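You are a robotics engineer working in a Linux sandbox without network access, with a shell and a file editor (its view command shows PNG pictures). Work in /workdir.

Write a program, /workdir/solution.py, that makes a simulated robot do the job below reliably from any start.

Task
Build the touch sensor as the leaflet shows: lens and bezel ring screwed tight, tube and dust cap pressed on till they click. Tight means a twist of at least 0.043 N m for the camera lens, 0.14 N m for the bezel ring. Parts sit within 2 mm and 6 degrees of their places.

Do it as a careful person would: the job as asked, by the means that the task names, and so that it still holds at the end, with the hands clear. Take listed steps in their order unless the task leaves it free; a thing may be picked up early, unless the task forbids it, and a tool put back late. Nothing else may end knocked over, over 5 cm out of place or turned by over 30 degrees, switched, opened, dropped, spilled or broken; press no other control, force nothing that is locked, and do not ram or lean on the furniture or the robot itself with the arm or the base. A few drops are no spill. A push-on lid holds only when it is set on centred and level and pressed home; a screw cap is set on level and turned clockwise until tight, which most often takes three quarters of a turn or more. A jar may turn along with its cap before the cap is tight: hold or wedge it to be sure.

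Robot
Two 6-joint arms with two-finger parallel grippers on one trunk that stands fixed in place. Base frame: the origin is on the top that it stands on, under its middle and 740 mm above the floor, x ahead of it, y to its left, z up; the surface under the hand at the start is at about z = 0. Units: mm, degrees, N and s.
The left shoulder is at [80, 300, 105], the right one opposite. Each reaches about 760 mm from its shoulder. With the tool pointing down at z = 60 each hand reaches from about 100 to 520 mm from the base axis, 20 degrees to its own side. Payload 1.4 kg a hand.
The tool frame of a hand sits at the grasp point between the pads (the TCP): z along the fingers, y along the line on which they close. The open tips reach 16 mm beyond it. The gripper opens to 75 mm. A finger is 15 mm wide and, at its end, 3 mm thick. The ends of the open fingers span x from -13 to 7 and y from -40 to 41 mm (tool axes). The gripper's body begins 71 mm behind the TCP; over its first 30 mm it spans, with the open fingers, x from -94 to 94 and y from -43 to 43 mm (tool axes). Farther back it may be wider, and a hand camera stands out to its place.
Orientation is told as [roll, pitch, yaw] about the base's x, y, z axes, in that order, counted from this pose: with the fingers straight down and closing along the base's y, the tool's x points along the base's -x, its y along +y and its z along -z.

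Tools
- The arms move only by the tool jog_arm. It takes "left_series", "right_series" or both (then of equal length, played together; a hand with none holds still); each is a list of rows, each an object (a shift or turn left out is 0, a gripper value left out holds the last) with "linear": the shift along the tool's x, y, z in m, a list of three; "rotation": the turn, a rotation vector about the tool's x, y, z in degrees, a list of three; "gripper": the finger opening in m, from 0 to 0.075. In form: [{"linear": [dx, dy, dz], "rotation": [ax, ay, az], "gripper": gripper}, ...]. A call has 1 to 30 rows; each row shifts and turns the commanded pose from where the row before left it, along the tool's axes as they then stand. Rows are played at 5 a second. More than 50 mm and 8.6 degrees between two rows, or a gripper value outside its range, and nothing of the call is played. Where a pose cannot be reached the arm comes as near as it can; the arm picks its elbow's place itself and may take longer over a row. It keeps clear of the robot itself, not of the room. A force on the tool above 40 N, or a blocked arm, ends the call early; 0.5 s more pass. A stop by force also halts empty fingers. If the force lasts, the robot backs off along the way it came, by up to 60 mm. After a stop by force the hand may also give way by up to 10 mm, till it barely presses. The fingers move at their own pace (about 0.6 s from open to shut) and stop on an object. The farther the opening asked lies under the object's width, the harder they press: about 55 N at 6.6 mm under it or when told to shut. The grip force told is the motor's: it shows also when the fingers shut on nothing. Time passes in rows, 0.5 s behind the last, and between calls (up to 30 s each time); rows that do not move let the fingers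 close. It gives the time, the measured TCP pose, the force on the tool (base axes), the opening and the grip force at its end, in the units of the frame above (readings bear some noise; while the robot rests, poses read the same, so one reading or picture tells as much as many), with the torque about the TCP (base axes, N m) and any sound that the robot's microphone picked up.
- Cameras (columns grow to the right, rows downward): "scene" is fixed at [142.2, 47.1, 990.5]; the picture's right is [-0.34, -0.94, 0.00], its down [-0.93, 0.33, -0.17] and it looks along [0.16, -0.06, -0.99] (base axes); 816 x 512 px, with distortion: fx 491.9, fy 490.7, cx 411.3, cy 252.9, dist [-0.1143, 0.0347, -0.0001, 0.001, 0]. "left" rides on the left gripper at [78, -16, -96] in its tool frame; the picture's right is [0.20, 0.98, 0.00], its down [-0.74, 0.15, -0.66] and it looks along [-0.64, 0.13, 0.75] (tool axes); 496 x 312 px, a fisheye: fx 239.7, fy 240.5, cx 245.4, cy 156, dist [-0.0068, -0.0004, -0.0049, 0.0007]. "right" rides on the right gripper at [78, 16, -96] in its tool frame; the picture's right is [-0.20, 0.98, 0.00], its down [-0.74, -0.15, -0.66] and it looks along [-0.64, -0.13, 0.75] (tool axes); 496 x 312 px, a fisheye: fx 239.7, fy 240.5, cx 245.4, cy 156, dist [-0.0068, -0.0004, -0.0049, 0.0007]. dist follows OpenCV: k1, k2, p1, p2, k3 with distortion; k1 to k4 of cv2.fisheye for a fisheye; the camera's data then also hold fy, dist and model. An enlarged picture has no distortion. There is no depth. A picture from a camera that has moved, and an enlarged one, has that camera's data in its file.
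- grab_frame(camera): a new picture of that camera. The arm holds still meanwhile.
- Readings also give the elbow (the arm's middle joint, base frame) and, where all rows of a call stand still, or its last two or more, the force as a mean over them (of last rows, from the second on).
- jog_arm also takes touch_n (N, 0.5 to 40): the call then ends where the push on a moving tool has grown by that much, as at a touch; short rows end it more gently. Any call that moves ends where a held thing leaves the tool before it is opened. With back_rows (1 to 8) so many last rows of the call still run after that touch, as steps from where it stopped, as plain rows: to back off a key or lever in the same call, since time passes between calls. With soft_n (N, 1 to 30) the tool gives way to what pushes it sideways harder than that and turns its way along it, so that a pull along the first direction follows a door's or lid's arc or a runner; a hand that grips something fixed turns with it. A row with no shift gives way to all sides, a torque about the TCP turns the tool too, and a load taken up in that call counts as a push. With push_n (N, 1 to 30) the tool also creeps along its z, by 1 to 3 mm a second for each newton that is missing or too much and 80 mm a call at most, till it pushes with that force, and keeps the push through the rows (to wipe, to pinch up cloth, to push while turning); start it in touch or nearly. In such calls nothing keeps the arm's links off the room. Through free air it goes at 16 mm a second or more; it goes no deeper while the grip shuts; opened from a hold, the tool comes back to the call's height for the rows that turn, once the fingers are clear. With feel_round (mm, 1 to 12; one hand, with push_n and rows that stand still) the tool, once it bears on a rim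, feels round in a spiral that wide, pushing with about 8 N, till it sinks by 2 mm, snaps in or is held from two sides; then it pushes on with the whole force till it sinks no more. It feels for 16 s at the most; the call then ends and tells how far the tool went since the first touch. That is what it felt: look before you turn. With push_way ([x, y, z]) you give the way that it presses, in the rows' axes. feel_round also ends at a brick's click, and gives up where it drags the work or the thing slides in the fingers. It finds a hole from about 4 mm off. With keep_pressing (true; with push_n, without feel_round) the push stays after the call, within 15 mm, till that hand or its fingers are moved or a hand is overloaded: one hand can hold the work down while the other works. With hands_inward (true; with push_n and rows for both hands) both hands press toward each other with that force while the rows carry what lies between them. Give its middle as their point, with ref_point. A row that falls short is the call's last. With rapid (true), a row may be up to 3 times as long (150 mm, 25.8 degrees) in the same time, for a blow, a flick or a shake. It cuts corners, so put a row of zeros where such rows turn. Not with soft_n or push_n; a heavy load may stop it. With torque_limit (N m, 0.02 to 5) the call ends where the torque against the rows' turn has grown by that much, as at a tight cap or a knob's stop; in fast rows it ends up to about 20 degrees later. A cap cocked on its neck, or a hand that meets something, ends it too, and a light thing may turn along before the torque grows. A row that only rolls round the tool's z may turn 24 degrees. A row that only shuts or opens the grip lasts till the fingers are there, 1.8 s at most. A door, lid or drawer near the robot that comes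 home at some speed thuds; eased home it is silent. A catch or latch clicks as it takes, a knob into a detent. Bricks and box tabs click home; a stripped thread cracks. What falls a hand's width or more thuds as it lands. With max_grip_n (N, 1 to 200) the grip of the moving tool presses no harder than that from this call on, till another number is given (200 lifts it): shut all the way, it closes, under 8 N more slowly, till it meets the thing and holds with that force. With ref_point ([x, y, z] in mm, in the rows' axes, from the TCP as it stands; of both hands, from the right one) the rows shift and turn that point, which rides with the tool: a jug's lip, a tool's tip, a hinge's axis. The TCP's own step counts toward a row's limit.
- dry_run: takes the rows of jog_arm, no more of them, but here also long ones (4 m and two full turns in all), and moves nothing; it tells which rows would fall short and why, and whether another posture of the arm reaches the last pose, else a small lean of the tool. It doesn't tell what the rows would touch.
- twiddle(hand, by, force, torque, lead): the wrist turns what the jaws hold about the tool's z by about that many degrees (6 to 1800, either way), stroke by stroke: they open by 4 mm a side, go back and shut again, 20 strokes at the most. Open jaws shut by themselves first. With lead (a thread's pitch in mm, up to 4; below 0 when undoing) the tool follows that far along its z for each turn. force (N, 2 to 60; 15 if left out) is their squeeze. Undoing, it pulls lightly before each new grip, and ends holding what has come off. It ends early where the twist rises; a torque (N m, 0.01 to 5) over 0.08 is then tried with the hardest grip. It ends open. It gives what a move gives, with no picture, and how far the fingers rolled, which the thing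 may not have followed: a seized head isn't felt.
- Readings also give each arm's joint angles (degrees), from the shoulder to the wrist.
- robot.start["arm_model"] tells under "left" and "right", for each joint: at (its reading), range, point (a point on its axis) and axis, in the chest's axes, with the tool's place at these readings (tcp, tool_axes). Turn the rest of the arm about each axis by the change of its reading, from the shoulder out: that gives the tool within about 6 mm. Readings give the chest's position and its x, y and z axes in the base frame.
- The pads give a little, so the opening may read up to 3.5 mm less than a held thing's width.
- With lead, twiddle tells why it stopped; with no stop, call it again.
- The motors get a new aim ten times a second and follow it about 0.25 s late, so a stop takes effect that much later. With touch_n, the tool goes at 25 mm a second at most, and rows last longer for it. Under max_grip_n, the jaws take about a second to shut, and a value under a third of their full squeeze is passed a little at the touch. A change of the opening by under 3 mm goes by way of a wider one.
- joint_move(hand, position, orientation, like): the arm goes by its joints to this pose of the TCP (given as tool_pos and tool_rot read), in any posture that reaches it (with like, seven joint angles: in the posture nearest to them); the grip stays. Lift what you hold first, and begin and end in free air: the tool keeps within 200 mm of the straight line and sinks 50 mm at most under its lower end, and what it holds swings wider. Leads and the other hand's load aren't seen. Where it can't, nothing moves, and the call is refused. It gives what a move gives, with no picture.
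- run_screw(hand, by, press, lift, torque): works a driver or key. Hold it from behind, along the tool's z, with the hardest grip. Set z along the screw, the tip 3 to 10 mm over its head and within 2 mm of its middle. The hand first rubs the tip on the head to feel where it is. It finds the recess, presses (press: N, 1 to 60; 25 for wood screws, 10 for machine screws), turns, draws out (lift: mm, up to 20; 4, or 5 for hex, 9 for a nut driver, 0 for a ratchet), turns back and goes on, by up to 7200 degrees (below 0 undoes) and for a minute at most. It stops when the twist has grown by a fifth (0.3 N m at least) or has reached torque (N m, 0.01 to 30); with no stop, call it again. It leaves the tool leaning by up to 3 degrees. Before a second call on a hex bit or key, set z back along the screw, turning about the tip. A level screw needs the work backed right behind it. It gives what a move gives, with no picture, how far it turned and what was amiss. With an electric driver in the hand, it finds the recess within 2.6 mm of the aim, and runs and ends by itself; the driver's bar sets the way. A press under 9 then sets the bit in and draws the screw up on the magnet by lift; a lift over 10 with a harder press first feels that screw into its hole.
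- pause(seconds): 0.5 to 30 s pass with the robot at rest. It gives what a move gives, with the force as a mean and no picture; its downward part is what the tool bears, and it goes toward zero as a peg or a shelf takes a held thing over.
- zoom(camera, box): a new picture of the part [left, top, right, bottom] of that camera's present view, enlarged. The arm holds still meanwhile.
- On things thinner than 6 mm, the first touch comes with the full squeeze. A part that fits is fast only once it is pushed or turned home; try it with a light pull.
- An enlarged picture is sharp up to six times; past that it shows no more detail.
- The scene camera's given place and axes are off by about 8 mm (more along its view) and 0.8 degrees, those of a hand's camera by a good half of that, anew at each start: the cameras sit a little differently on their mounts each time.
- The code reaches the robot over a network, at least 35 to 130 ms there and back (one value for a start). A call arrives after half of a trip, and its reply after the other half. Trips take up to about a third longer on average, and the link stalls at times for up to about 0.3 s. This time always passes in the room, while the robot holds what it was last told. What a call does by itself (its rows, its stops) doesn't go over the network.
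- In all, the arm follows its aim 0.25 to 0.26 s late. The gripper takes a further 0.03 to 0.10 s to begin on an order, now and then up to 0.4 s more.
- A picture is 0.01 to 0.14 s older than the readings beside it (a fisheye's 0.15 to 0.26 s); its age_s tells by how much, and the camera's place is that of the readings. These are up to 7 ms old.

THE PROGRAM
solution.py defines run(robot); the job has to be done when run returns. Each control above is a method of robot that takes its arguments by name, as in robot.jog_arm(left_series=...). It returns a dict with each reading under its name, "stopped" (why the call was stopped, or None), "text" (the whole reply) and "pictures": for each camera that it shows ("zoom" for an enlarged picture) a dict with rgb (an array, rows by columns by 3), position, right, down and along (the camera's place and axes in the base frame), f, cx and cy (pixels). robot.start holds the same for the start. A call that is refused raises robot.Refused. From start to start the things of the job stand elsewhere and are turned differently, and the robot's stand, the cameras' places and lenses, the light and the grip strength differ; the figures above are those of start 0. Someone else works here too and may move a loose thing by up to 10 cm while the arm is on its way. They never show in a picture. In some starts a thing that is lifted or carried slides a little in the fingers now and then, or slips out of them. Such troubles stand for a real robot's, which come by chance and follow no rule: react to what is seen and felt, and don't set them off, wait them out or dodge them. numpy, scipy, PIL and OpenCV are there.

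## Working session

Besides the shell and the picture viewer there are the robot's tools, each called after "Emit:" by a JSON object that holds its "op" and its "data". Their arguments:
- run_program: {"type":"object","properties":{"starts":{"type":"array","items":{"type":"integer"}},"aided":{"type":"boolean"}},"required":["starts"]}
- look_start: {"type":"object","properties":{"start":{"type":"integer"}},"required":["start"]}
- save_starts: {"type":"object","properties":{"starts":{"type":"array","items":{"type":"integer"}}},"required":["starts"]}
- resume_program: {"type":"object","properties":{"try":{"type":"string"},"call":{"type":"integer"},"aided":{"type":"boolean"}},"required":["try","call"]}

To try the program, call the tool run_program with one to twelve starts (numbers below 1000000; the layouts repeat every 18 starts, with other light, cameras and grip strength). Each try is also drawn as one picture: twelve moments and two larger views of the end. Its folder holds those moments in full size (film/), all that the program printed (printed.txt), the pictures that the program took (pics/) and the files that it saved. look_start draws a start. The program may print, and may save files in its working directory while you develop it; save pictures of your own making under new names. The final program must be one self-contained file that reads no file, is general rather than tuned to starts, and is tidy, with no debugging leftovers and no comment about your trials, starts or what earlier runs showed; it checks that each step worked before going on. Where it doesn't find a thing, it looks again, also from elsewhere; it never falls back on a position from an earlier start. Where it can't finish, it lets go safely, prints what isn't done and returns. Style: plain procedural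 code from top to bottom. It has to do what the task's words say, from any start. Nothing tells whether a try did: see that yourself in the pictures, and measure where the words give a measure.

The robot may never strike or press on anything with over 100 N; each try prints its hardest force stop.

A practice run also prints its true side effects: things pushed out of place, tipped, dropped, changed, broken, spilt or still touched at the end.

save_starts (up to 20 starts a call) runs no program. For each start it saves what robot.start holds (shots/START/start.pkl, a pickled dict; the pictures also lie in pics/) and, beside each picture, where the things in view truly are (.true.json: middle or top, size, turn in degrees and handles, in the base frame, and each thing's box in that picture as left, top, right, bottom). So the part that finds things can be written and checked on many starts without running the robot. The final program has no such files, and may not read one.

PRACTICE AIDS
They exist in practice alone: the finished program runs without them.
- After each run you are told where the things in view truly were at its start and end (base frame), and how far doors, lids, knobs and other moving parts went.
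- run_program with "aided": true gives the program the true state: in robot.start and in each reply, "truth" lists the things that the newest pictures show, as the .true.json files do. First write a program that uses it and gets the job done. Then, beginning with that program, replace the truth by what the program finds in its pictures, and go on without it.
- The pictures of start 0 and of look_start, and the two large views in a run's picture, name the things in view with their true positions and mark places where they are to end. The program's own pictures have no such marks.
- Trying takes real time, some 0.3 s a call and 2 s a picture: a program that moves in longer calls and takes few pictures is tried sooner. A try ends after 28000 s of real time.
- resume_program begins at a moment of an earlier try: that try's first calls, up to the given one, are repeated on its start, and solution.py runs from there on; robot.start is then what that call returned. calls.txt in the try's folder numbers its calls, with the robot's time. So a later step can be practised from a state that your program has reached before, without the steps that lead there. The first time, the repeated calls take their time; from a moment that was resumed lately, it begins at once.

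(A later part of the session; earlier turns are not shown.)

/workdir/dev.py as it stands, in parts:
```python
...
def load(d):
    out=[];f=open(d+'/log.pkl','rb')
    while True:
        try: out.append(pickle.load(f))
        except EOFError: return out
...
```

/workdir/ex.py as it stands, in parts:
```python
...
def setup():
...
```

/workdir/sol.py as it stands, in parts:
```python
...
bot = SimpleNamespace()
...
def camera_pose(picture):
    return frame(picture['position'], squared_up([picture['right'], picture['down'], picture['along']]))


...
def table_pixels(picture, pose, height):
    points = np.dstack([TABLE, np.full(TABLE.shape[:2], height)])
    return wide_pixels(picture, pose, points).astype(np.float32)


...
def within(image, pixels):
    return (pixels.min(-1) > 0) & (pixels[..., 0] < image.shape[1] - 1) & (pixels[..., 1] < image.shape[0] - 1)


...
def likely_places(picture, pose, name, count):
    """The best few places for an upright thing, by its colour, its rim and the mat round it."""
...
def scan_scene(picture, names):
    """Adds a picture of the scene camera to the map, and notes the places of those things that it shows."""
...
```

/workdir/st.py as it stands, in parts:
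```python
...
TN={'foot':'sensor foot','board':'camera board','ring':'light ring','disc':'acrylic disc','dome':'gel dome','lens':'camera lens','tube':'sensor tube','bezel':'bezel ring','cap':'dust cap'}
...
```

View /workdir/runs/026_start2005/film.png

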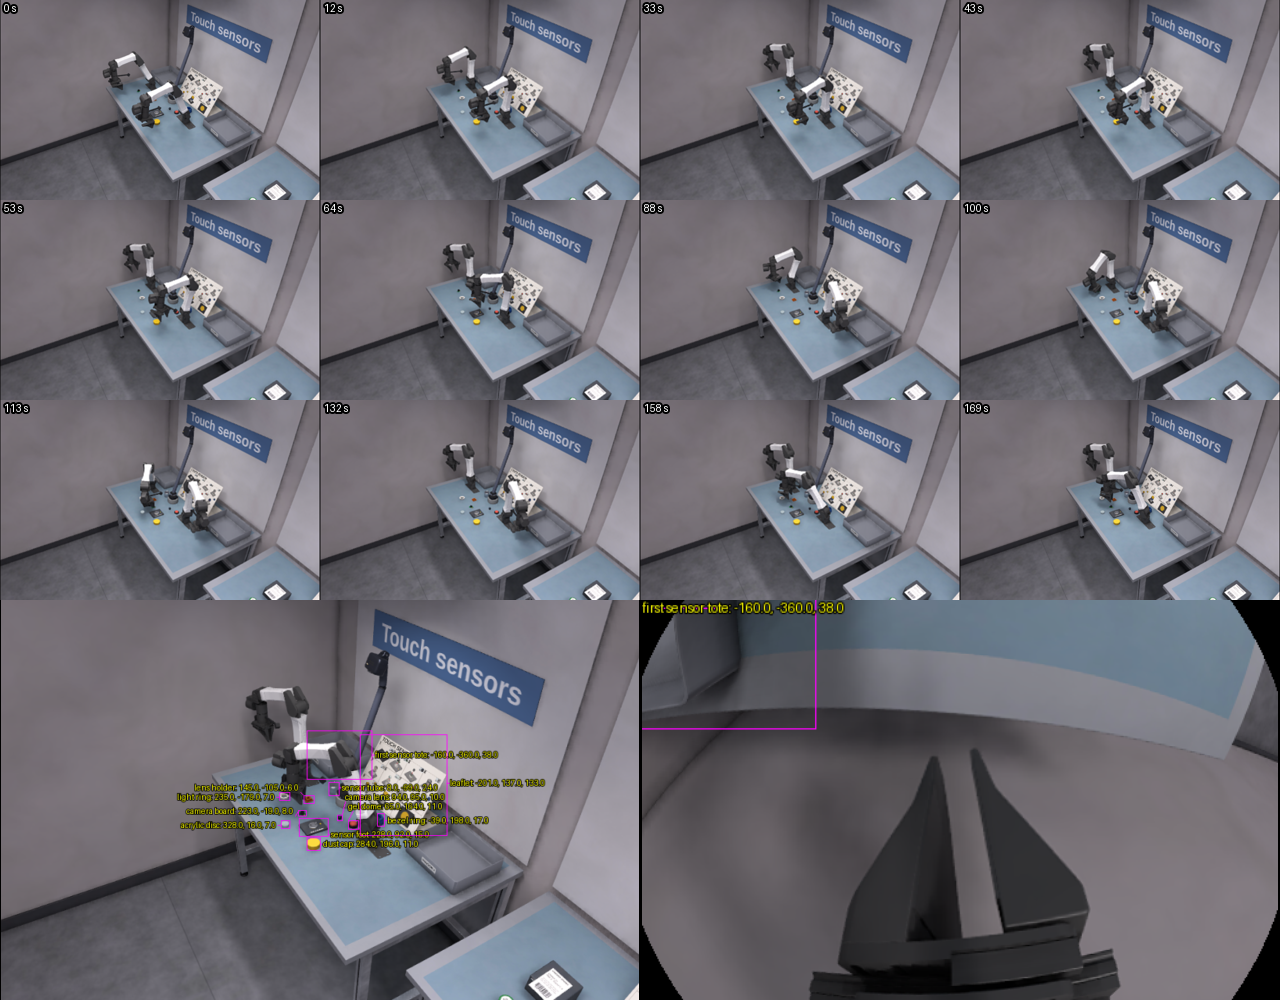

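```bash
cd /workdir && export OMP_NUM_THREADS=1 && cat > t28.py <<'E'
from st import *
import pickle
out=[]
for s in range(58):
    A=setup(s);p=pickle.load(open(f'shots/{s}/start.pkl','rb'))['pictures']['scene'];cam=camera_pose(p)
    T=json.load(open(f'shots/{s}/pics/000_scene.true.json'));T=T if isinstance(T,list) else T.get('things',T)
    T={t['name']:t for t in T}
    scan_scene(p,[])
    D=[]
    for n in ('cap','dome','bezel','ring','foot','board'):
        if TN[n] in T:
            m,pl=likely_places(p,cam,n,1)[0]
            if m>0.3: D.append(np.r_[pl[:2,3]-T[TN[n]]['centre'][:2],T[TN[n]]['centre'][:2]])
    D=np.array(D);off=np.median(D[:,:2],axis=0)
    pix=table_pixels(p,cam,0)
    out.append((s,off,bot.mat.copy(),within(p['rgb'],pix)[::2,::2],cam,D))
    print(s,cam[:3,3].round(),off.round(),end=' | ')
pickle.dump(out,open('mats.pkl','wb'))
acc=np.mean([cv2.warpAffine(m.astype(np.float32),np.float32([[1,0,-o[1]/4],[0,1,-o[0]/4]]),m.shape[::-1]) for _,o,m,*_ in out],axis=0)
im=cv2.resize(np.uint8(255*acc[:120,40:300]**0.7),None,fx=5,fy=5,interpolation=0);im=cv2.cvtColor(im,8)
for x in range(-200,250,50): cv2.line(im,(0,int((x+220)/4*5+2)),(1300,int((x+220)/4*5+2)),(0,0,255 if x else 120),1)
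for y in range(-500,501,50): cv2.line(im,(int(((y+680)/4-40)*5+2),0),(int(((y+680)/4-40)*5+2),600),(0,0,255 if y else 120),1)
cv2.imwrite('pics/m.png',im)
E
python t28.py
```

```text
0 [142.  47. 990.] [-4. -7.] | 1 [ -28. -135. 1007.] [21.  6.] | 2 [-158.  371.  915.] [ 4. 20.] | 3 [ 115. -116.  981.] [ 0. -4.] | 4 [-124.  -47.  955.] [-6. -3.] | 5 [ 135.  -28. 1011.] [ 7. 16.] | 6 [-40. -50. 967.] [ 2. 14.] | 7 [ 391. -106. 1046.] [ -2. -15.] | 8 [-106.   91. 1000.] [-7.  3.] | 9 [  54. -114.  953.] [-12.   8.] | 10 [  89.   84. 1038.] [-13.  21.] | 11 [ -69.   62. 1370.] [23. -6.] | 12 [  41.   18. 1026.] [4. 2.] | 13 [  3. 237. 977.] [  5. -18.] | 14 [  22. -130. 1001.] [ 7. 12.] | 15 [-117.   14. 1349.] [-6. 14.] | 16 [-158. -499.  736.] [-3. -4.] | 17 [-140. -488. 1360.] [ 2. -3.] | 18 [106.   6. 987.] [ 3. -1.] | 19 [  36. -127. 1024.] [21. -0.] | 20 [-172. -103. 1040.] [ 4. 10.] | 21 [ 41.  55. 980.] [-18.  12.] | 22 [ 43. 122. 998.] [4. 3.] | 23 [  89.  -46. 1004.] [ 8. -1.] | 24 [ -39. -121.  959.] [-4. -4.] | 25 [ 429.  186. 1016.] [-18. -18.] | 26 [ -12.   13. 1039.] [7. 0.] | 27 [ 90.  95. 963.] [  8. -12.] | 28 [  84.   38. 1036.] [-3.  1.] | 29 [  29. -140.  999.] [-10.  11.] | 30 [ -26.    8. 1012.] [12. -4.] | 31 [  12.   48. 1015.] [13.  4.] | 32 [  48.  -81. 1015.] [  7. -14.] | 33 [-107. -113.  975.] [6. 3.] | 34 [-228. -379.  789.] [ -8. -23.] | 35 [ -88. -526. 1358.] [ 7. 23.] | 36 [ 50.  82. 963.] [-2. 12.] | 37 [  56.  -28. 1042.] [-10.   4.] | 38 [-136. -175. 1047.] [1. 4.] | 39 [102.  43. 990.] [10. -6.] | 40 [  75. -135. 1002.] [-16.   6.] | 41 [ 70. 263. 951.] [ 1. -4.] | 42 [ -15. -172.  957.] [ 1. -6.] | 43 [ 342.  176. 1039.] [ 6. -2.] | 44 [   3.   22. 1042.] [20. -4.] | 45 [  7.  95. 943.] [-2. -2.] | 46 [  37. -142. 1001.] [ -6. -13.] |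 47 [  41.  234. 1027.] [2. 1.] | 48 [   6.    4. 1019.] [ -6. -11.] | 49 [107. 244. 991.] [ 1. -3.] | 50 [-26. -73. 996.] [ 22. -12.] | 51 [  84. -163. 1020.] [17. -4.] | 52 [-136. -443.  797.] [ -7. -17.] | 53 [-114. -497. 1363.] [-5. 13.] | 54 [134. 100. 981.] [-2. 16.] | 55 [ -96.   28. 1006.] [  2. -10.] | 56 [ -30.  -66. 1077.] [-9. 12.] | 57 [  0.  86. 969.] [24. -9.] | 
```

View /workdir/pics/m.png

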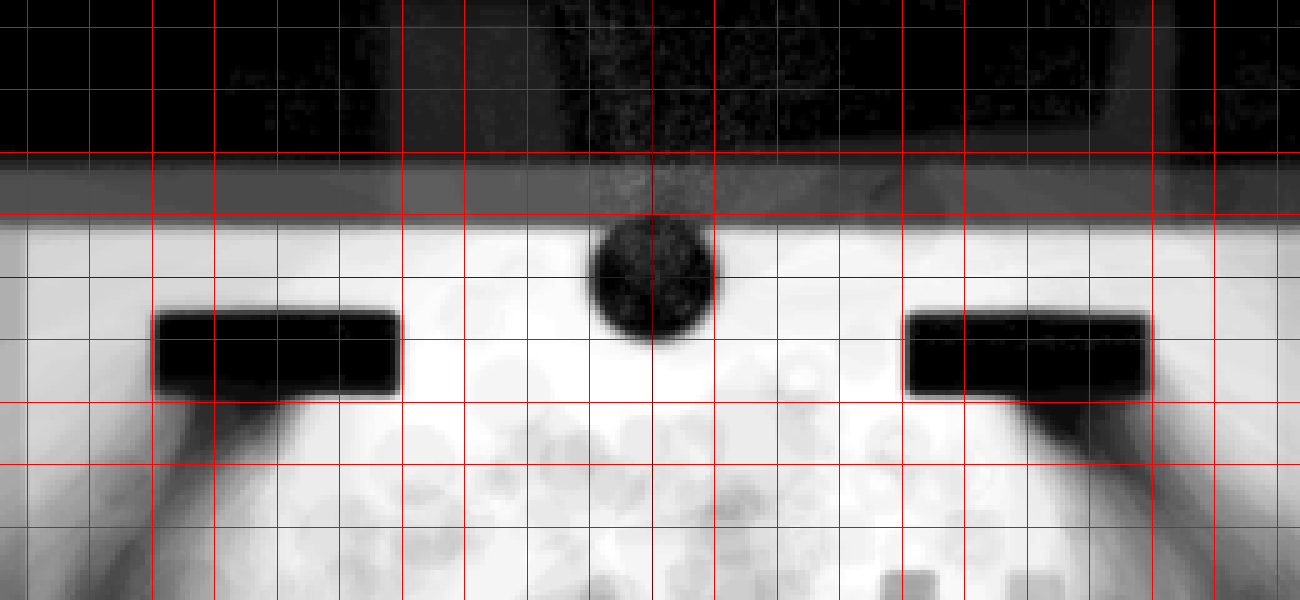

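```bash
cd /workdir; ls; wc -l src/*; cat build.py; cat tr.py; cat t28.py
```

```text
__pycache__
ba.py
build.py
bundle.py
c1.py
c2.py
c3.py
c4.py
c5.py
cal.py
calfoot.pkl
d1.py
d2.py
d3.py
dev.py
dr.py
dv.py
e1.py
e23.py
e24.py
e25.py
e26.py
e27.py
ed.py
ex.py
ex2.py
ex3.py
f1.py
f2.py
f3.py
f4.py
f5.py
fallen.pkl
fl.py
footD.pkl
g1.py
g2.pkl
g2.py
g3.py
g4.py
hyps.pkl
j2.py
j3.py
j4.py
j5.py
jl.py
kin.py
lay.py
lg.py
log.pkl
m1.py
m2.py
mats.pkl
mode.json
models.py
mont.py
old
ot.py
out.txt
pics
plot.py
rmin.pkl
runs
shots
sm.py
sol.py
solution.py
src
st.py
start0
t1.py
t10.py
t11.py
t12.py
t13.py
t14.py
t15.py
t16.py
t17.py
t18.py
t19.py
t2.py
t20.py
t21.py
t22.py
t23.py
t24.py
t25.py
t26.py
t27.py
t28.py
t3.py
t4.py
t7.py
tr.py
undef.py
v1.py
v2.py
v3.py
v4.py
v5.py
v6.py
vis.py
vw.py
vx.py
xp.py
xr.py
xs.py
z4.pkl
   91 src/a_base.py
  263 src/b_arm.py
  198 src/c_fit.py
  125 src/d_shapes.py
  137 src/e_find.py
  257 src/f_look.py
  220 src/g_travel.py
  324 src/h_handle.py
  296 src/i_build.py
  105 src/j_main.py
 2016 total
import glob,sys,re
s=''.join(open(f).read() for f in sorted(glob.glob('/workdir/src/[a-z]_*.py'))).rstrip('\n')+'\n'
open('/workdir/sol.py','w').write(s+'\n\ndef trace(*a,**k): pass\n')
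if '--dev' in sys.argv:
    open('/workdir/solution.py','w').write(s+"\n\nimport sys; sys.path.insert(0,'/workdir')\nimport tr; tr.install(globals())\n")
if '--final' in sys.argv:
    s=''.join(l for l in s.splitlines(True) if not l.lstrip().startswith('trace('))
    assert 'trace' not in s.replace('np.trace','')
    open('/workdir/solution.py','w').write(s)
"""development wrapper: tracing with truth, kept views"""
import sys,pickle,time,os,traceback,builtins
import numpy as np,cv2
np.set_printoptions(precision=1,suppress=True,linewidth=250)
cv2.setNumThreads(1)
TN={'foot':'sensor foot','board':'camera board','ring':'light ring','disc':'acrylic disc','dome':'gel dome','lens':'camera lens','tube':'sensor tube','bezel':'bezel ring','cap':'dust cap','holder':'lens holder'}
CAP=165;REAL=2700
class Overtime(BaseException): pass
def install(G):
    bot=G['bot'];st=dict(part=None,truth={},n=0,t0=time.time());out=open('out.txt','a')
    def fmt(x):
        if isinstance(x,(float,np.floating)): return f'{x:.2f}'
        return str(x)
    def tstr():
        T=st['truth'];p=T.get(TN.get(st['part']));f=T.get('sensor foot')
        if not p: return ''
        s=f"| {p['centre'][0]:.0f},{p['centre'][1]:.0f} z{p['foot_top_z'][0]:.0f} y{p['yaw']:.0f} t{p['tilt']}"
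        if f:
            d=np.array(p['centre'][:2])-f['centre'][:2]
            if np.hypot(*d)<25:
                d=G['turn']([0,0,-f['yaw']])[:2,:2]@d;s=f"| rel {d[0]:.1f},{d[1]:.1f} z{p['foot_top_z'][0]:.0f} y{p['yaw']:.0f} t{p['tilt']}"
            s+=f" F {f['centre'][0]:.0f},{f['centre'][1]:.0f} y{f['yaw']:.0f}"
        return s
    def trace(*a,keep=None,part=None):
        if part: st['part']=part
        if time.time()-st['t0']>REAL and a[0] not in('errors','END real','PRINT overtime'): raise Overtime()
        tag=''
        if keep:
            v,shape,pose=keep;d={k:x for k,x in vars(v).items() if k not in('sharp','soft','rgb')};d['png']=cv2.imencode('.png',v.rgb,[cv2.IMWRITE_PNG_COMPRESSION,1])[1]
            with open('views.pkl','ab') as f: pickle.dump(dict(n=st['n'],tag=' '.join(map(fmt,a[:2])),args=a,view=d,shape=shape,pose=pose,t=bot.reply['t'],truth=dict(st['truth']),done=list(bot.done),part=st['part'],foot=bot.places.get('foot')),f)
            tag=f"#{st['n']}";st['n']+=1
        out.write(f"{bot.reply['t']:.0f} {' '.join(map(fmt,a))} {tag} {tstr()}\n");out.flush()
    def pr(*a):
        trace('PRINT',*a);builtins.print(f"{bot.reply['t']:.0f}",*a)
    G['trace']=trace;G['print']=pr
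    ask0=G['ask'];lg=open('log.pkl','wb')
    def ask(control,**k):
        try: r=ask0(control,**k)
        except bot.robot.Refused as e: trace('REFUSED',control,str(e)[:200]);raise
        for t in r.get('truth',()):
            o=st['truth'].get(t['name'])
            if o and t['name']!=TN.get(st['part']) and np.hypot(o['centre'][0]-t['centre'][0],o['centre'][1]-t['centre'][1])>25 and t['foot_top_z'][0]<3 and not any(a.holding for a in bot.arms if a.holding=='foot'): trace('MOVED',t['name'],o['centre'],t['centre'],t['tilt'])
            elif o and t['name']==TN.get(st['part']) and np.hypot(o['centre'][0]-t['centre'][0],o['centre'][1]-t['centre'][1])>12 and not any(a.holding for a in bot.arms): trace('MOVED',t['name'],o['centre'],t['centre'],t['tilt'])
            st['truth'][t['name']]=t
        pickle.dump((control,k,{a:b for a,b in r.items() if a not in('pictures','text')},{a.hand:a.aim.copy() for a in bot.arms}),lg);lg.flush()
        if r.get('t',0)>CAP or time.time()-st['t0']>REAL: raise Overtime()
        odd=[l for l in r['text'].split('\n') if any(w in l for w in('stopped','out of reach','leant','heard','fall short'))]
        if odd: trace('NOTE',control,[l[:170] for l in odd])
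        return r
    G['ask']=ask
    run0=G['run']
    def run(robot):
        for t in robot.start.get('truth',()): st['truth'][t['name']]=t
        import json
        mode=json.load(open('/workdir/mode.json'));f=st['truth'].get('sensor foot');key=f and f"{f['centre'][0]:.0f},{f['centre'][1]:.0f}"
        try:
            if 'map' in mode:
                import xr;xr.run(G,robot,mode['map'].index(key),st)
            elif key in mode:
                import xp;xp.run(G,robot,mode[key],st,int(time.time()*1000)%100000)
            else: run0(robot)
        except Overtime: trace('PRINT overtime')
        except Exception: out.write(traceback.format_exc());out.flush();raise
        finally:
            for a in bot.arms: trace('errors',a.hand,a.errors)
            trace('END real',time.time()-st['t0'],'cpu',time.process_time())
    G['run']=run
from st import *
import pickle
out=[]
for s in range(58):
    A=setup(s);p=pickle.load(open(f'shots/{s}/start.pkl','rb'))['pictures']['scene'];cam=camera_pose(p)
    T=json.load(open(f'shots/{s}/pics/000_scene.true.json'));T=T if isinstance(T,list) else T.get('things',T)
    T={t['name']:t for t in T}
    scan_scene(p,[])
    D=[]
    for n in ('cap','dome','bezel','ring','foot','board'):
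        if TN[n] in T:
            m,pl=likely_places(p,cam,n,1)[0]
            if m>0.3: D.append(np.r_[pl[:2,3]-T[TN[n]]['centre'][:2],T[TN[n]]['centre'][:2]])
    D=np.array(D);off=np.median(D[:,:2],axis=0)
    pix=table_pixels(p,cam,0)
    out.append((s,off,bot.mat.copy(),within(p['rgb'],pix)[::2,::2],cam,D))
    print(s,cam[:3,3].round(),off.round(),end=' | ')
pickle.dump(out,open('mats.pkl','wb'))
acc=np.mean([cv2.warpAffine(m.astype(np.float32),np.float32([[1,0,-o[1]/4],[0,1,-o[0]/4]]),m.shape[::-1]) for _,o,m,*_ in out],axis=0)
im=cv2.resize(np.uint8(255*acc[:120,40:300]**0.7),None,fx=5,fy=5,interpolation=0);im=cv2.cvtColor(im,8)
for x in range(-200,250,50): cv2.line(im,(0,int((x+220)/4*5+2)),(1300,int((x+220)/4*5+2)),(0,0,255 if x else 120),1)
for y in range(-500,501,50): cv2.line(im,(int(((y+680)/4-40)*5+2),0),(int(((y+680)/4-40)*5+2),600),(0,0,255 if y else 120),1)
cv2.imwrite('pics/m.png',im)
```

```bash
cd /workdir; cat src/a_base.py src/e_find.py
```

```text
"""Builds the touch sensor on its foot, part by part, guided by the cameras.

Lengths are in mm, angles in degrees, forces in N. A pose is a 4 x 4 matrix in the base frame.
"""
import time
from contextlib import suppress
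from types import SimpleNamespace

import cv2
import numpy as np

HANDS = ('left', 'right')
bot = SimpleNamespace()


class Trouble(Exception):
    """A step did not work out."""


# ---------------------------------------------------------------- poses

def turn(vector):
    """Rotation matrix of a rotation vector."""
    return cv2.Rodrigues(np.radians(np.asarray(vector, float)))[0]


def turn_vector(matrix):
    """Rotation vector of a rotation matrix."""
    skew = np.array([matrix[2, 1] - matrix[1, 2], matrix[0, 2] - matrix[2, 0], matrix[1, 0] - matrix[0, 1]]) / 2
    sine, cosine = np.linalg.norm(skew), (np.trace(matrix) - 1) / 2
    if sine < 1e-6 and cosine < 0:
        return np.degrees(cv2.Rodrigues(np.ascontiguousarray(matrix))[0].ravel())
    return np.degrees(skew * np.arctan2(sine, cosine) / max(sine, 1e-12))


def frame(position=(0, 0, 0), axes=np.eye(3)):
    pose = np.eye(4)
    pose[:3, :3], pose[:3, 3] = axes, position
    return pose


def upright(position, yaw=0.0):
    return frame(position, turn([0, 0, yaw]))


def levelled(pose):
    return upright(pose[:3, 3], heading(pose[:3, 0]))


def inverse(pose):
    return frame(-pose[:3, :3].T @ pose[:3, 3], pose[:3, :3].T)


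def carry(pose, points):
    return np.asarray(points, float) @ pose[:3, :3].T + pose[:3, 3]


def nudged(pose, step):
    """The pose shifted by step[:3] and turned about its own origin by step[3:]."""
    return frame(pose[:3, 3] + step[:3], turn(step[3:]) @ pose[:3, :3])


def gap_between(start, goal):
    """The step that nudges start to goal."""
    return np.r_[goal[:3, 3] - start[:3, 3], turn_vector(goal[:3, :3] @ start[:3, :3].T)]


def squared_up(columns):
    u, _, vt = np.linalg.svd(np.array(columns, float).T)
    return u @ vt


def wrap(angle, period=360):
    return (angle + period / 2) % period - period / 2


def heading(vector):
    return np.degrees(np.arctan2(vector[1], vector[0]))


def along(angle):
    return np.array([np.cos(np.radians(angle)), np.sin(np.radians(angle)), 0])


def tilt_of(pose):
    return np.degrees(np.arccos(np.clip(pose[2, 2], -1, 1)))


def apart(a, b):
    return np.hypot(a[0] - b[0], a[1] - b[1])


# ---------------------------------------------------------------- spotting things in a wide picture

CELL = 2.0
TABLE = np.stack(np.meshgrid(np.arange(-220, 620, CELL), np.arange(-680, 680, CELL), indexing='ij'), -1)
# Seen from above: the height of a thing's face, its rim's radius, its colour and the band of radii that shows it.
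FACES = dict(foot=(12, None, 'grey', 30, 39), board=(4, None, 'green', 7, 16), lens=(16, 10, 'stark', 0, 10),
             tube=(48, 23.5, 'dim', 0, 20), ring=(13, 24.5, 'white', 17, 23), disc=(13, 18, 'pale', 0, 15),
             dome=(14, None, 'red', 0, 12), bezel=(30, None, 'blue', 19, 27), cap=(21, 28, 'yellow', 0, 25))
# The colours of the things that show others when they have fallen over.
FLANKS = dict(board=['green', 'dark'], lens=['dark'], tube=['dim', 'stark', 'grey'], dome=['red', 'dark'])


def wide_pixels(picture, pose, points):
    """Where points appear in a picture that is not enlarged."""
    local = (points - pose[:3, 3]) @ pose[:3, :3]
    aside = np.linalg.norm(local[..., :2], axis=-1, keepdims=True) + 1e-9
    angle, (k1, k2) = np.arctan2(aside, local[..., 2:]), picture['dist'][:2]
    spread = angle if picture['model'] == 'fisheye' else np.tan(np.minimum(angle, 1.2))
    spread = spread * (1 + k1 * spread ** 2 + k2 * spread ** 4)
    return local[..., :2] / aside * spread * (picture['f'], picture['fy']) + (picture['cx'], picture['cy'])


def table_pixels(picture, pose, height):
    points = np.dstack([TABLE, np.full(TABLE.shape[:2], height)])
    return wide_pixels(picture, pose, points).astype(np.float32)


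def from_above(image, pixels):
    return cv2.remap(image, pixels, None, cv2.INTER_LINEAR, borderMode=cv2.BORDER_REPLICATE)


def within(image, pixels):
    return (pixels.min(-1) > 0) & (pixels[..., 0] < image.shape[1] - 1) & (pixels[..., 1] < image.shape[0] - 1)


def rising(value, low, high):
    return np.clip((value - low) / (high - low), 0, 1)


def tints(rgb):
    """Lightness, warmth and greenness, as logarithms."""
    red, green, blue = np.moveaxis(np.log(rgb.astype(np.float32) + 10), -1, 0)
    return np.stack([(red + green + blue) / 3, red - blue, green - (red + blue) / 2], -1)


def colour_shares(picture, pose):
    """How far each pixel has each of the colours, taking the mat as the measure of the light."""
    tint, pixels = tints(cv2.GaussianBlur(picture['rgb'], (0, 0), 0.7)), table_pixels(picture, pose, 0)
    near = np.linalg.norm(TABLE - pose[:2, 3], axis=-1) < 2 * pose[2, 3]
    seen = within(tint, pixels) & near
    table = from_above(tint, pixels)[seen] if seen.any() else tint.reshape(-1, 3)
    mat = np.median(table[np.abs(table[:, 1] - np.percentile(table[:, 1], 12)) < 0.06], axis=0)
    light, warm, green = np.moveaxis(tint - mat, -1, 0)
    plain = rising(np.abs(green), 0.2, 0.12) * rising(warm, 0.65, 0.5)
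    is_mat = rising(np.abs(warm), 0.14, 0.08) * rising(np.abs(green), 0.1, 0.06) * rising(light, -0.9, -0.7)
    weight = cv2.blur(is_mat, (51, 51))
    light = light - cv2.blur(is_mat * light, (51, 51)) / (weight + 0.02)
    return dict(mat=is_mat * rising(np.abs(light), 0.45, 0.25),
                grey=plain * rising(warm, 0.08, 0.16) * rising(light, 0.4, 0.25),
                white=plain * rising(light, 0.15, 0.35), stark=plain * rising(np.abs(light), 0.05, 0.3),
                dark=plain * rising(light, -0.6, -1), dim=plain * rising(light, 0.05, -0.1) * rising(warm, -0.3, -0.2),
                pale=plain * rising(warm, 0.02, 0.09) * rising(light, -0.03, 0.06),
                green=rising(green, 0.05, 0.17) * rising(warm, 0.9, 0.6),
                yellow=rising(green, 0.1, 0.25) * rising(warm, 0.6, 0.9),
                red=rising(green, -0.22, -0.32) * rising(warm, 0.6, 0.9), blue=rising(warm, -0.15, -0.35))


def colours_of(picture, pose):
    if 'colours' not in picture:
        picture['colours'] = colour_shares(picture, pose)
    return picture['colours']


def band_mean(image, inner, outer, weight=lambda angle: 1):
    steps = np.arange(-int(outer / CELL) - 1, int(outer / CELL) + 2) * CELL
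    x, y = np.meshgrid(steps, steps)
    band = rising(np.hypot(x, y) - inner, -CELL, 0) * rising(outer - np.hypot(x, y), -CELL, 0)
    return cv2.filter2D(image, -1, band * weight(np.arctan2(y, x)) / band.sum())


def rim_share(rgb, radius):
    """How far a circle round each cell runs along edges."""
    field = edge_field(rgb, 0.8)
    field *= 1 / (field[..., :1] + field[..., 2:] + 0.03 ** 2)
    across = (lambda a: np.cos(2 * a), lambda a: np.sin(2 * a))
    return np.maximum(0, band_mean(field[..., 0] - field[..., 2], radius - 0.5, radius + 0.5, across[0])
                      + band_mean(field[..., 1].copy(), radius - 0.5, radius + 0.5, across[1]))


def best_cells(merit, name, count):
    """The best few places on the table that lie well apart, each after its merit."""
    places = []
    for _ in range(count):
        cell = np.unravel_index(merit.argmax(), merit.shape)
        places.append((merit[cell], upright((*TABLE[cell], 0))))
        merit[np.linalg.norm(TABLE - TABLE[cell], axis=-1) < RADIUS[name] + 10] = 0
    return places


def standing_out(shown, ground, pixels, name, inner, outer):
    """How far a band round each cell has a thing's looks, and the ring beyond its rim those of the ground."""
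    merit = band_mean(from_above(shown, pixels), inner, outer) * within(shown, pixels)
    return merit * (0.15 + band_mean(from_above(ground, pixels), RADIUS[name] + 6, RADIUS[name] + 16) ** 2)


def likely_places(picture, pose, name, count):
    """The best few places for an upright thing, by its colour, its rim and the mat round it."""
    height, rim, colour, inner, outer = FACES[name]
    colours, pixels = colours_of(picture, pose), table_pixels(picture, pose, height)
    merit = standing_out(colours[colour], colours['mat'], pixels, name, inner, outer)
    if rim:
        merit *= 0.2 + rim_share(from_above(picture['rgb'], pixels), rim)
    return best_cells(merit, name, count)


def newness(picture, earlier):
    """How far each pixel shows something that an earlier picture from the same camera does not."""
    change = np.subtract(*(tints(cv2.GaussianBlur(each['rgb'], (0, 0), 1.0)) for each in (picture, earlier)))
    return rising(np.linalg.norm((change - np.median(change, axis=(0, 1))) * (0.6, 1, 1.5), axis=-1), 0.06, 0.16)


def fallen_places(picture, pose, name, fell_at, earlier=None):
    """The best few places for a thing that may lie any way up: near where it fell, or new since an earlier picture."""
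    colours, pixels = colours_of(picture, pose), table_pixels(picture, pose, HEIGHT[name] / 2)
    shown = np.max([colours[colour] for colour in FLANKS.get(name, [FACES[name][2]])], axis=0)
    ground, roll, known = np.maximum(colours['mat'], 0.8 * colours['grey']), 200, set(bot.places) - {name, 'foot'}
    if earlier:
        new = newness(picture, earlier) * (1 - 0.8 * colours['mat'])
        shown, ground, roll, known = new * (0.35 + 0.65 * shown), 1 - new, 400, set(bot.places) - {name}
    merit = standing_out(shown, ground, pixels, name, 0, 0.8 * RADIUS[name])
    merit /= 1 + (np.linalg.norm(TABLE - fell_at[:2], axis=-1) / roll) ** 2
    merit *= 0.15 + 0.85 * cv2.resize(cv2.blur(bot.mat * 1.0, (5, 5)), merit.shape[::-1])
    for other in known:
        merit[np.linalg.norm(TABLE - bot.places[other][:2, 3], axis=-1) < RADIUS[other] + 4] = 0
    return best_cells(merit, name, 4)
```

```bash
cd /workdir; cat src/g_travel.py
```

```text
# ---------------------------------------------------------------- the map of the table, and ways over it

PLAN = TABLE[::2, ::2]
TALL, LOW = 80, 28      # the heights taken for large and for small things that are not known


def distances(point):
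    return np.linalg.norm(PLAN - point[:2], axis=-1)


def footprint(name, pose, margin=0):
    if name != 'foot':
        return distances(pose[:3, 3]) < RADIUS[name] + margin
    local = (PLAN - pose[:2, 3]) @ turn([0, 0, heading(pose[:3, 0])])[:2, :2]
    return np.all(np.abs(local) < (52 + margin, 42 + margin), axis=-1)


def height_map(without=None):
    """How high things stand on the table. Whatever has not been seen to be bare mat counts as an obstacle."""
    bare = cv2.morphologyEx(cv2.medianBlur(bot.mat.astype(np.uint8), 3), cv2.MORPH_OPEN, np.ones((4, 4)))
    _, blobs, sizes, _ = cv2.connectedComponentsWithStats(1 - bare)
    small = sizes[blobs, cv2.CC_STAT_AREA] < (70 / (2 * CELL)) ** 2
    robot = (distances(np.zeros(2)) < 75) | np.any([distances(arm.base) < 135 for arm in bot.arms], axis=0)
    overhang = cv2.dilate((1 - bare) * ~(small | robot), np.ones((7, 7))) * ~robot
    heights = np.maximum(LOW * (1.0 - bare), TALL * overhang)
    for name, pose in bot.places.items():
        if name == 'foot' != without:
            heights = np.maximum(heights, 12 * footprint(name, pose))
            heights = np.maximum(heights, height_of(name) * (distances(pose[:3, 3]) < 29))
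        elif name != without:
            heights = np.maximum(heights, (pose[2, 3] + HEIGHT[name]) * footprint(name, pose))
    return heights


def stance(arm, pose):
    """A tool pose as its distance and direction from the arm's base, its height, its twist and its tilt."""
    azimuth, yaw = heading(pose[:3, 3] - arm.base), heading(pose[:3, 1]) - 90
    tilt = turn_vector(turn([0, 0, -yaw]) @ pose[:3, :3] @ DOWN)
    return np.r_[apart(pose[:3, 3], arm.base), azimuth, pose[2, 3], wrap(yaw - azimuth), tilt]


def pose_at(arm, distance, azimuth, height, twist=0, *tilt):
    return frame((*(arm.base + distance * along(azimuth))[:2], height),
                 turn([0, 0, azimuth + twist]) @ turn(tilt or (0, 0, 0)) @ DOWN)


def hand_points(opening):
    """Points on the fingers, their roots, the gripper's body and its camera, in the tool's frame."""
    fingers = [(x, side * (opening / 2 + y), 16 - back) for back in (0, 10, 20, 32, 46, 61) for side in (1, -1)
               for x in (5, -0.46 * back, -5.5 - 0.92 * back) for y in (0, max(3 + 0.2 * back, 0.45 * back - 5))]
    roots = [(x, side * (opening / 2 + y), -52) for x in (-75, -94) for side in (1, -1) for y in (0, 22)]
    body = [(x, y, -71) for x in (-94, -70, -40, 0) for y in (-43, -21, 0, 21, 43)]
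    camera = [(x, y, z) for x, z in ((40, -90), (70, -75), (94, -75)) for y in (-28, 0, 28)]
    return np.array(fingers + roots + body + camera)


def body_height(tool):
    """How low a leaning hand comes behind its fingers."""
    return carry(tool, [(-94, 0, -52), (94, 0, -75)])[:, 2].min()


def safe_heights(arm, poses):
    """The heights of the TCP at which the hand in these poses, with what it holds, clears the things round it."""
    points, floor, gap = hand_points(grip_width(arm)), 52, 20
    if arm.holding:
        points = np.vstack([points, carry(arm.held, hull(arm.holding))])
        floor, gap = 22, 30 if arm.holding == 'foot' else 16
    heights = cv2.dilate(height_map(), cv2.getStructuringElement(cv2.MORPH_ELLIPSE, (19, 19)))
    places = np.array([carry(pose, points) - (0, 0, pose[2, 3]) for pose in poses])
    cells = np.clip(np.int_((places[..., :2] - PLAN[0, 0]) / (2 * CELL) + 0.5), 0, np.subtract(heights.shape, 1))
    return (np.maximum(heights[cells[..., 0], cells[..., 1]], floor) + gap - places[..., 2]).max(1)


def paced(stances):
    """The line through these stances in steps of one row, starting and ending gently."""
    steps = np.abs(np.diff(stances, axis=0))
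    yaw_steps = np.abs(np.diff(stances[:, 1] + stances[:, 3]))
    rows = np.max([np.hypot(steps[:, 0], np.radians(steps[:, 1]) * stances[1:, 0]) / 36, steps[:, 2] / 26,
                   steps[:, 3:].max(1) / 8, yaw_steps / 7.5], axis=0)
    rows = np.r_[0, np.cumsum(rows + 1e-6)]
    if rows[-1] < 0.05:
        return []
    moments = eased(int(1.5 * rows[-1]) + 1) * rows[-1]
    return list(np.array([np.interp(moments, rows, column) for column in stances.T]).T)


def ways(start, end):
    """Lines of stances from start to end: first the short way, then some that keep off the robot's own body."""
    shares = np.linspace(0, 1, 25)
    way = start + shares[:, None] * (end - start)
    way[:, 0] += (260 - way[:, 0]) * min(1, abs(end[1] - start[1]) / 70) * np.sin(np.pi * shares)
    yield way
    for distance in (200, 155):
        for twist in (end[3], 0, 60, -60, 95, -95):
            swing = [np.r_[distance, ends[1:3], twist, 0, 0, 0] for ends in (start, end)]
            corners = [start, np.r_[distance, start[1:]], *swing, np.r_[distance, end[1:]], end]
            yield np.vstack([np.linspace(a, b, 10) for a, b in zip(corners, corners[1:])])


def route(arm, goal, then=()):
    """Joint angles that lead up, over the things on the table and down to goal, or None where there is no way.

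    then: tool poses that must be in reach from there on.
    """
    if clock() > bot.deadline:
        raise Trouble('it takes too long')
    start, end = stance(arm, tool_pose(arm)), stance(arm, goal)
    for way in ways(start, end):
        poses = np.array([pose_at(arm, *step) for step in way])
        gone = np.r_[0, np.cumsum(np.linalg.norm(np.diff(poses[:, :2, 3], axis=0), axis=1))]
        needed = np.maximum(safe_heights(arm, poses), min(start[2], end[2]))
        needed[[0, -1]] = np.maximum(needed[[0, -1]], (start[2], end[2]))
        way[:, 2] = (needed - np.abs(gone[:, None] - gone)).max(1)
        steps = paced(np.array([start, way[0]])) + paced(way) + paced(np.array([way[-1], end])) + [end]
        try:
            path = postures(arm, [pose_at(arm, *step) for step in steps]) + postures(arm, then)
        except Trouble:
            continue
        if not rehearse(arm, path):
            return path[:len(steps)]
        if 'no clear posture' in rehearse(arm, path[-1:]):
            break
    return None


def travel(arm, goal, path=None):
    """Takes a hand to a pose, with the other one out of its way."""
    make_way_for(arm)
    regain_step(arm)
    path = path or route(arm, goal)
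    if path is None:
        raise Trouble('there is no way to a pose')
    arm.parked = False
    follow(arm, with_lead(arm, path), rest=2)
    regain_step(arm)


def park(arm, azimuth=70):
    """Swings an arm out to its own side."""
    regain_step(arm)
    for twist in (0, 60, -60):
        path = route(arm, pose_at(arm, 240, azimuth * arm.side, 130, twist))
        if path:
            follow(arm, with_lead(arm, path), rest=1)
            arm.parked = True
            return


def make_way_for(working=None):
    for arm in bot.arms:
        if arm is not working and not arm.parked:
            park(arm)


# ---------------------------------------------------------------- searching

def scan_scene(picture, names):
    """Adds a picture of the scene camera to the map, and notes the places of those things that it shows."""
    camera = camera_pose(picture)
    colours, pixels = colours_of(picture, camera), table_pixels(picture, camera, 0)
    bot.mat |= (from_above(colours['mat'], pixels) * within(picture['rgb'], pixels) > 0.6)[::2, ::2]
    for name in names:
        for merit, place in likely_places(picture, camera, name, 4):
            taken = any(apart(place[:3, 3], pose[:3, 3]) < 15 for other, pose in bot.places.items() if other != 'foot')
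            trace('scene', name, place[:2, 3], merit, taken)
            if merit < 0.1 or taken:
                continue
            close = enlarge('scene', camera, carry(place, (0, 0, 10)), 90)
            view = make_view(close, camera_pose(close))
            pose = recognise(view, name, place, 12, 0, 0.5, 90, AGREES - 0.12 * min(merit, 1))
            if pose is not None:
                sight = pose[:3, 3] - camera[:3, 3]
                spot, yaw = pose[:3, 3] - sight * pose[2, 3] / sight[2], heading(pose[:3, 0])
                bot.places[name], bot.scene_places[name] = upright(spot, yaw), spot[:2]
                for height in (0, HEIGHT[name] / 2, HEIGHT[name]):
                    bot.mat |= footprint(name, upright(spot - sight * height / sight[2], yaw), 7)
                break


def spot_fallen(picture, name):
    """Notes the likeliest place of a fallen thing that no hand has looked at yet, or starts afresh if none is left."""
    places, foot = fallen_places(picture, camera_pose(picture), name, bot.lost_at, bot.first_scene), bot.places['foot']
    places.append((0.25 / (1 + (apart(foot[:3, 3], bot.lost_at) / 100) ** 2), levelled(foot)))
    places = [(merit, place) for merit, place in places
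              if merit > 0.15 and all(apart(place[:3, 3], spot) > 20 for spot in bot.ruled_out)]
    trace('scene fallen', name, [np.r_[place[:2, 3], 100 * merit] for merit, place in places])
    if places:
        bot.places[name], bot.scene_places[name] = best_few(places, 1)[0][1], None
    else:
        bot.ruled_out = []


def missing(names):
    return [name for name in names if name not in bot.places]


def search(names):
    """Finds things with the scene camera, with the arms in one place and another, and at last with the hands."""
    for azimuth in (70, 5):
        if missing(names):
            for arm in bot.arms:
                if azimuth != 70 or not arm.parked:
                    park(arm, azimuth)
                    arm.parked &= azimuth == 70
            picture = ask('grab_frame', camera='scene')['pictures']['scene']
            bot.first_scene = bot.first_scene or picture
            scan_scene(picture, missing(names))
            if azimuth == 70 and bot.fallen in missing(names) and 'foot' in bot.places:
                spot_fallen(picture, bot.fallen)
    for arm in bot.arms:
        for azimuth, twist in ((55, -70), (0, -70), (0, 0), (-50, 0), (-50, -70), (20, 70)):
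            goal = pose_at(arm, 215, azimuth * arm.side, 125, twist * arm.side)
            if missing(names) and route(arm, goal):
                travel(arm, goal)
                for name in missing(names):
                    locate(arm, name)
    if missing(names):
        raise Trouble('not found: ' + ', '.join(missing(names)))
```

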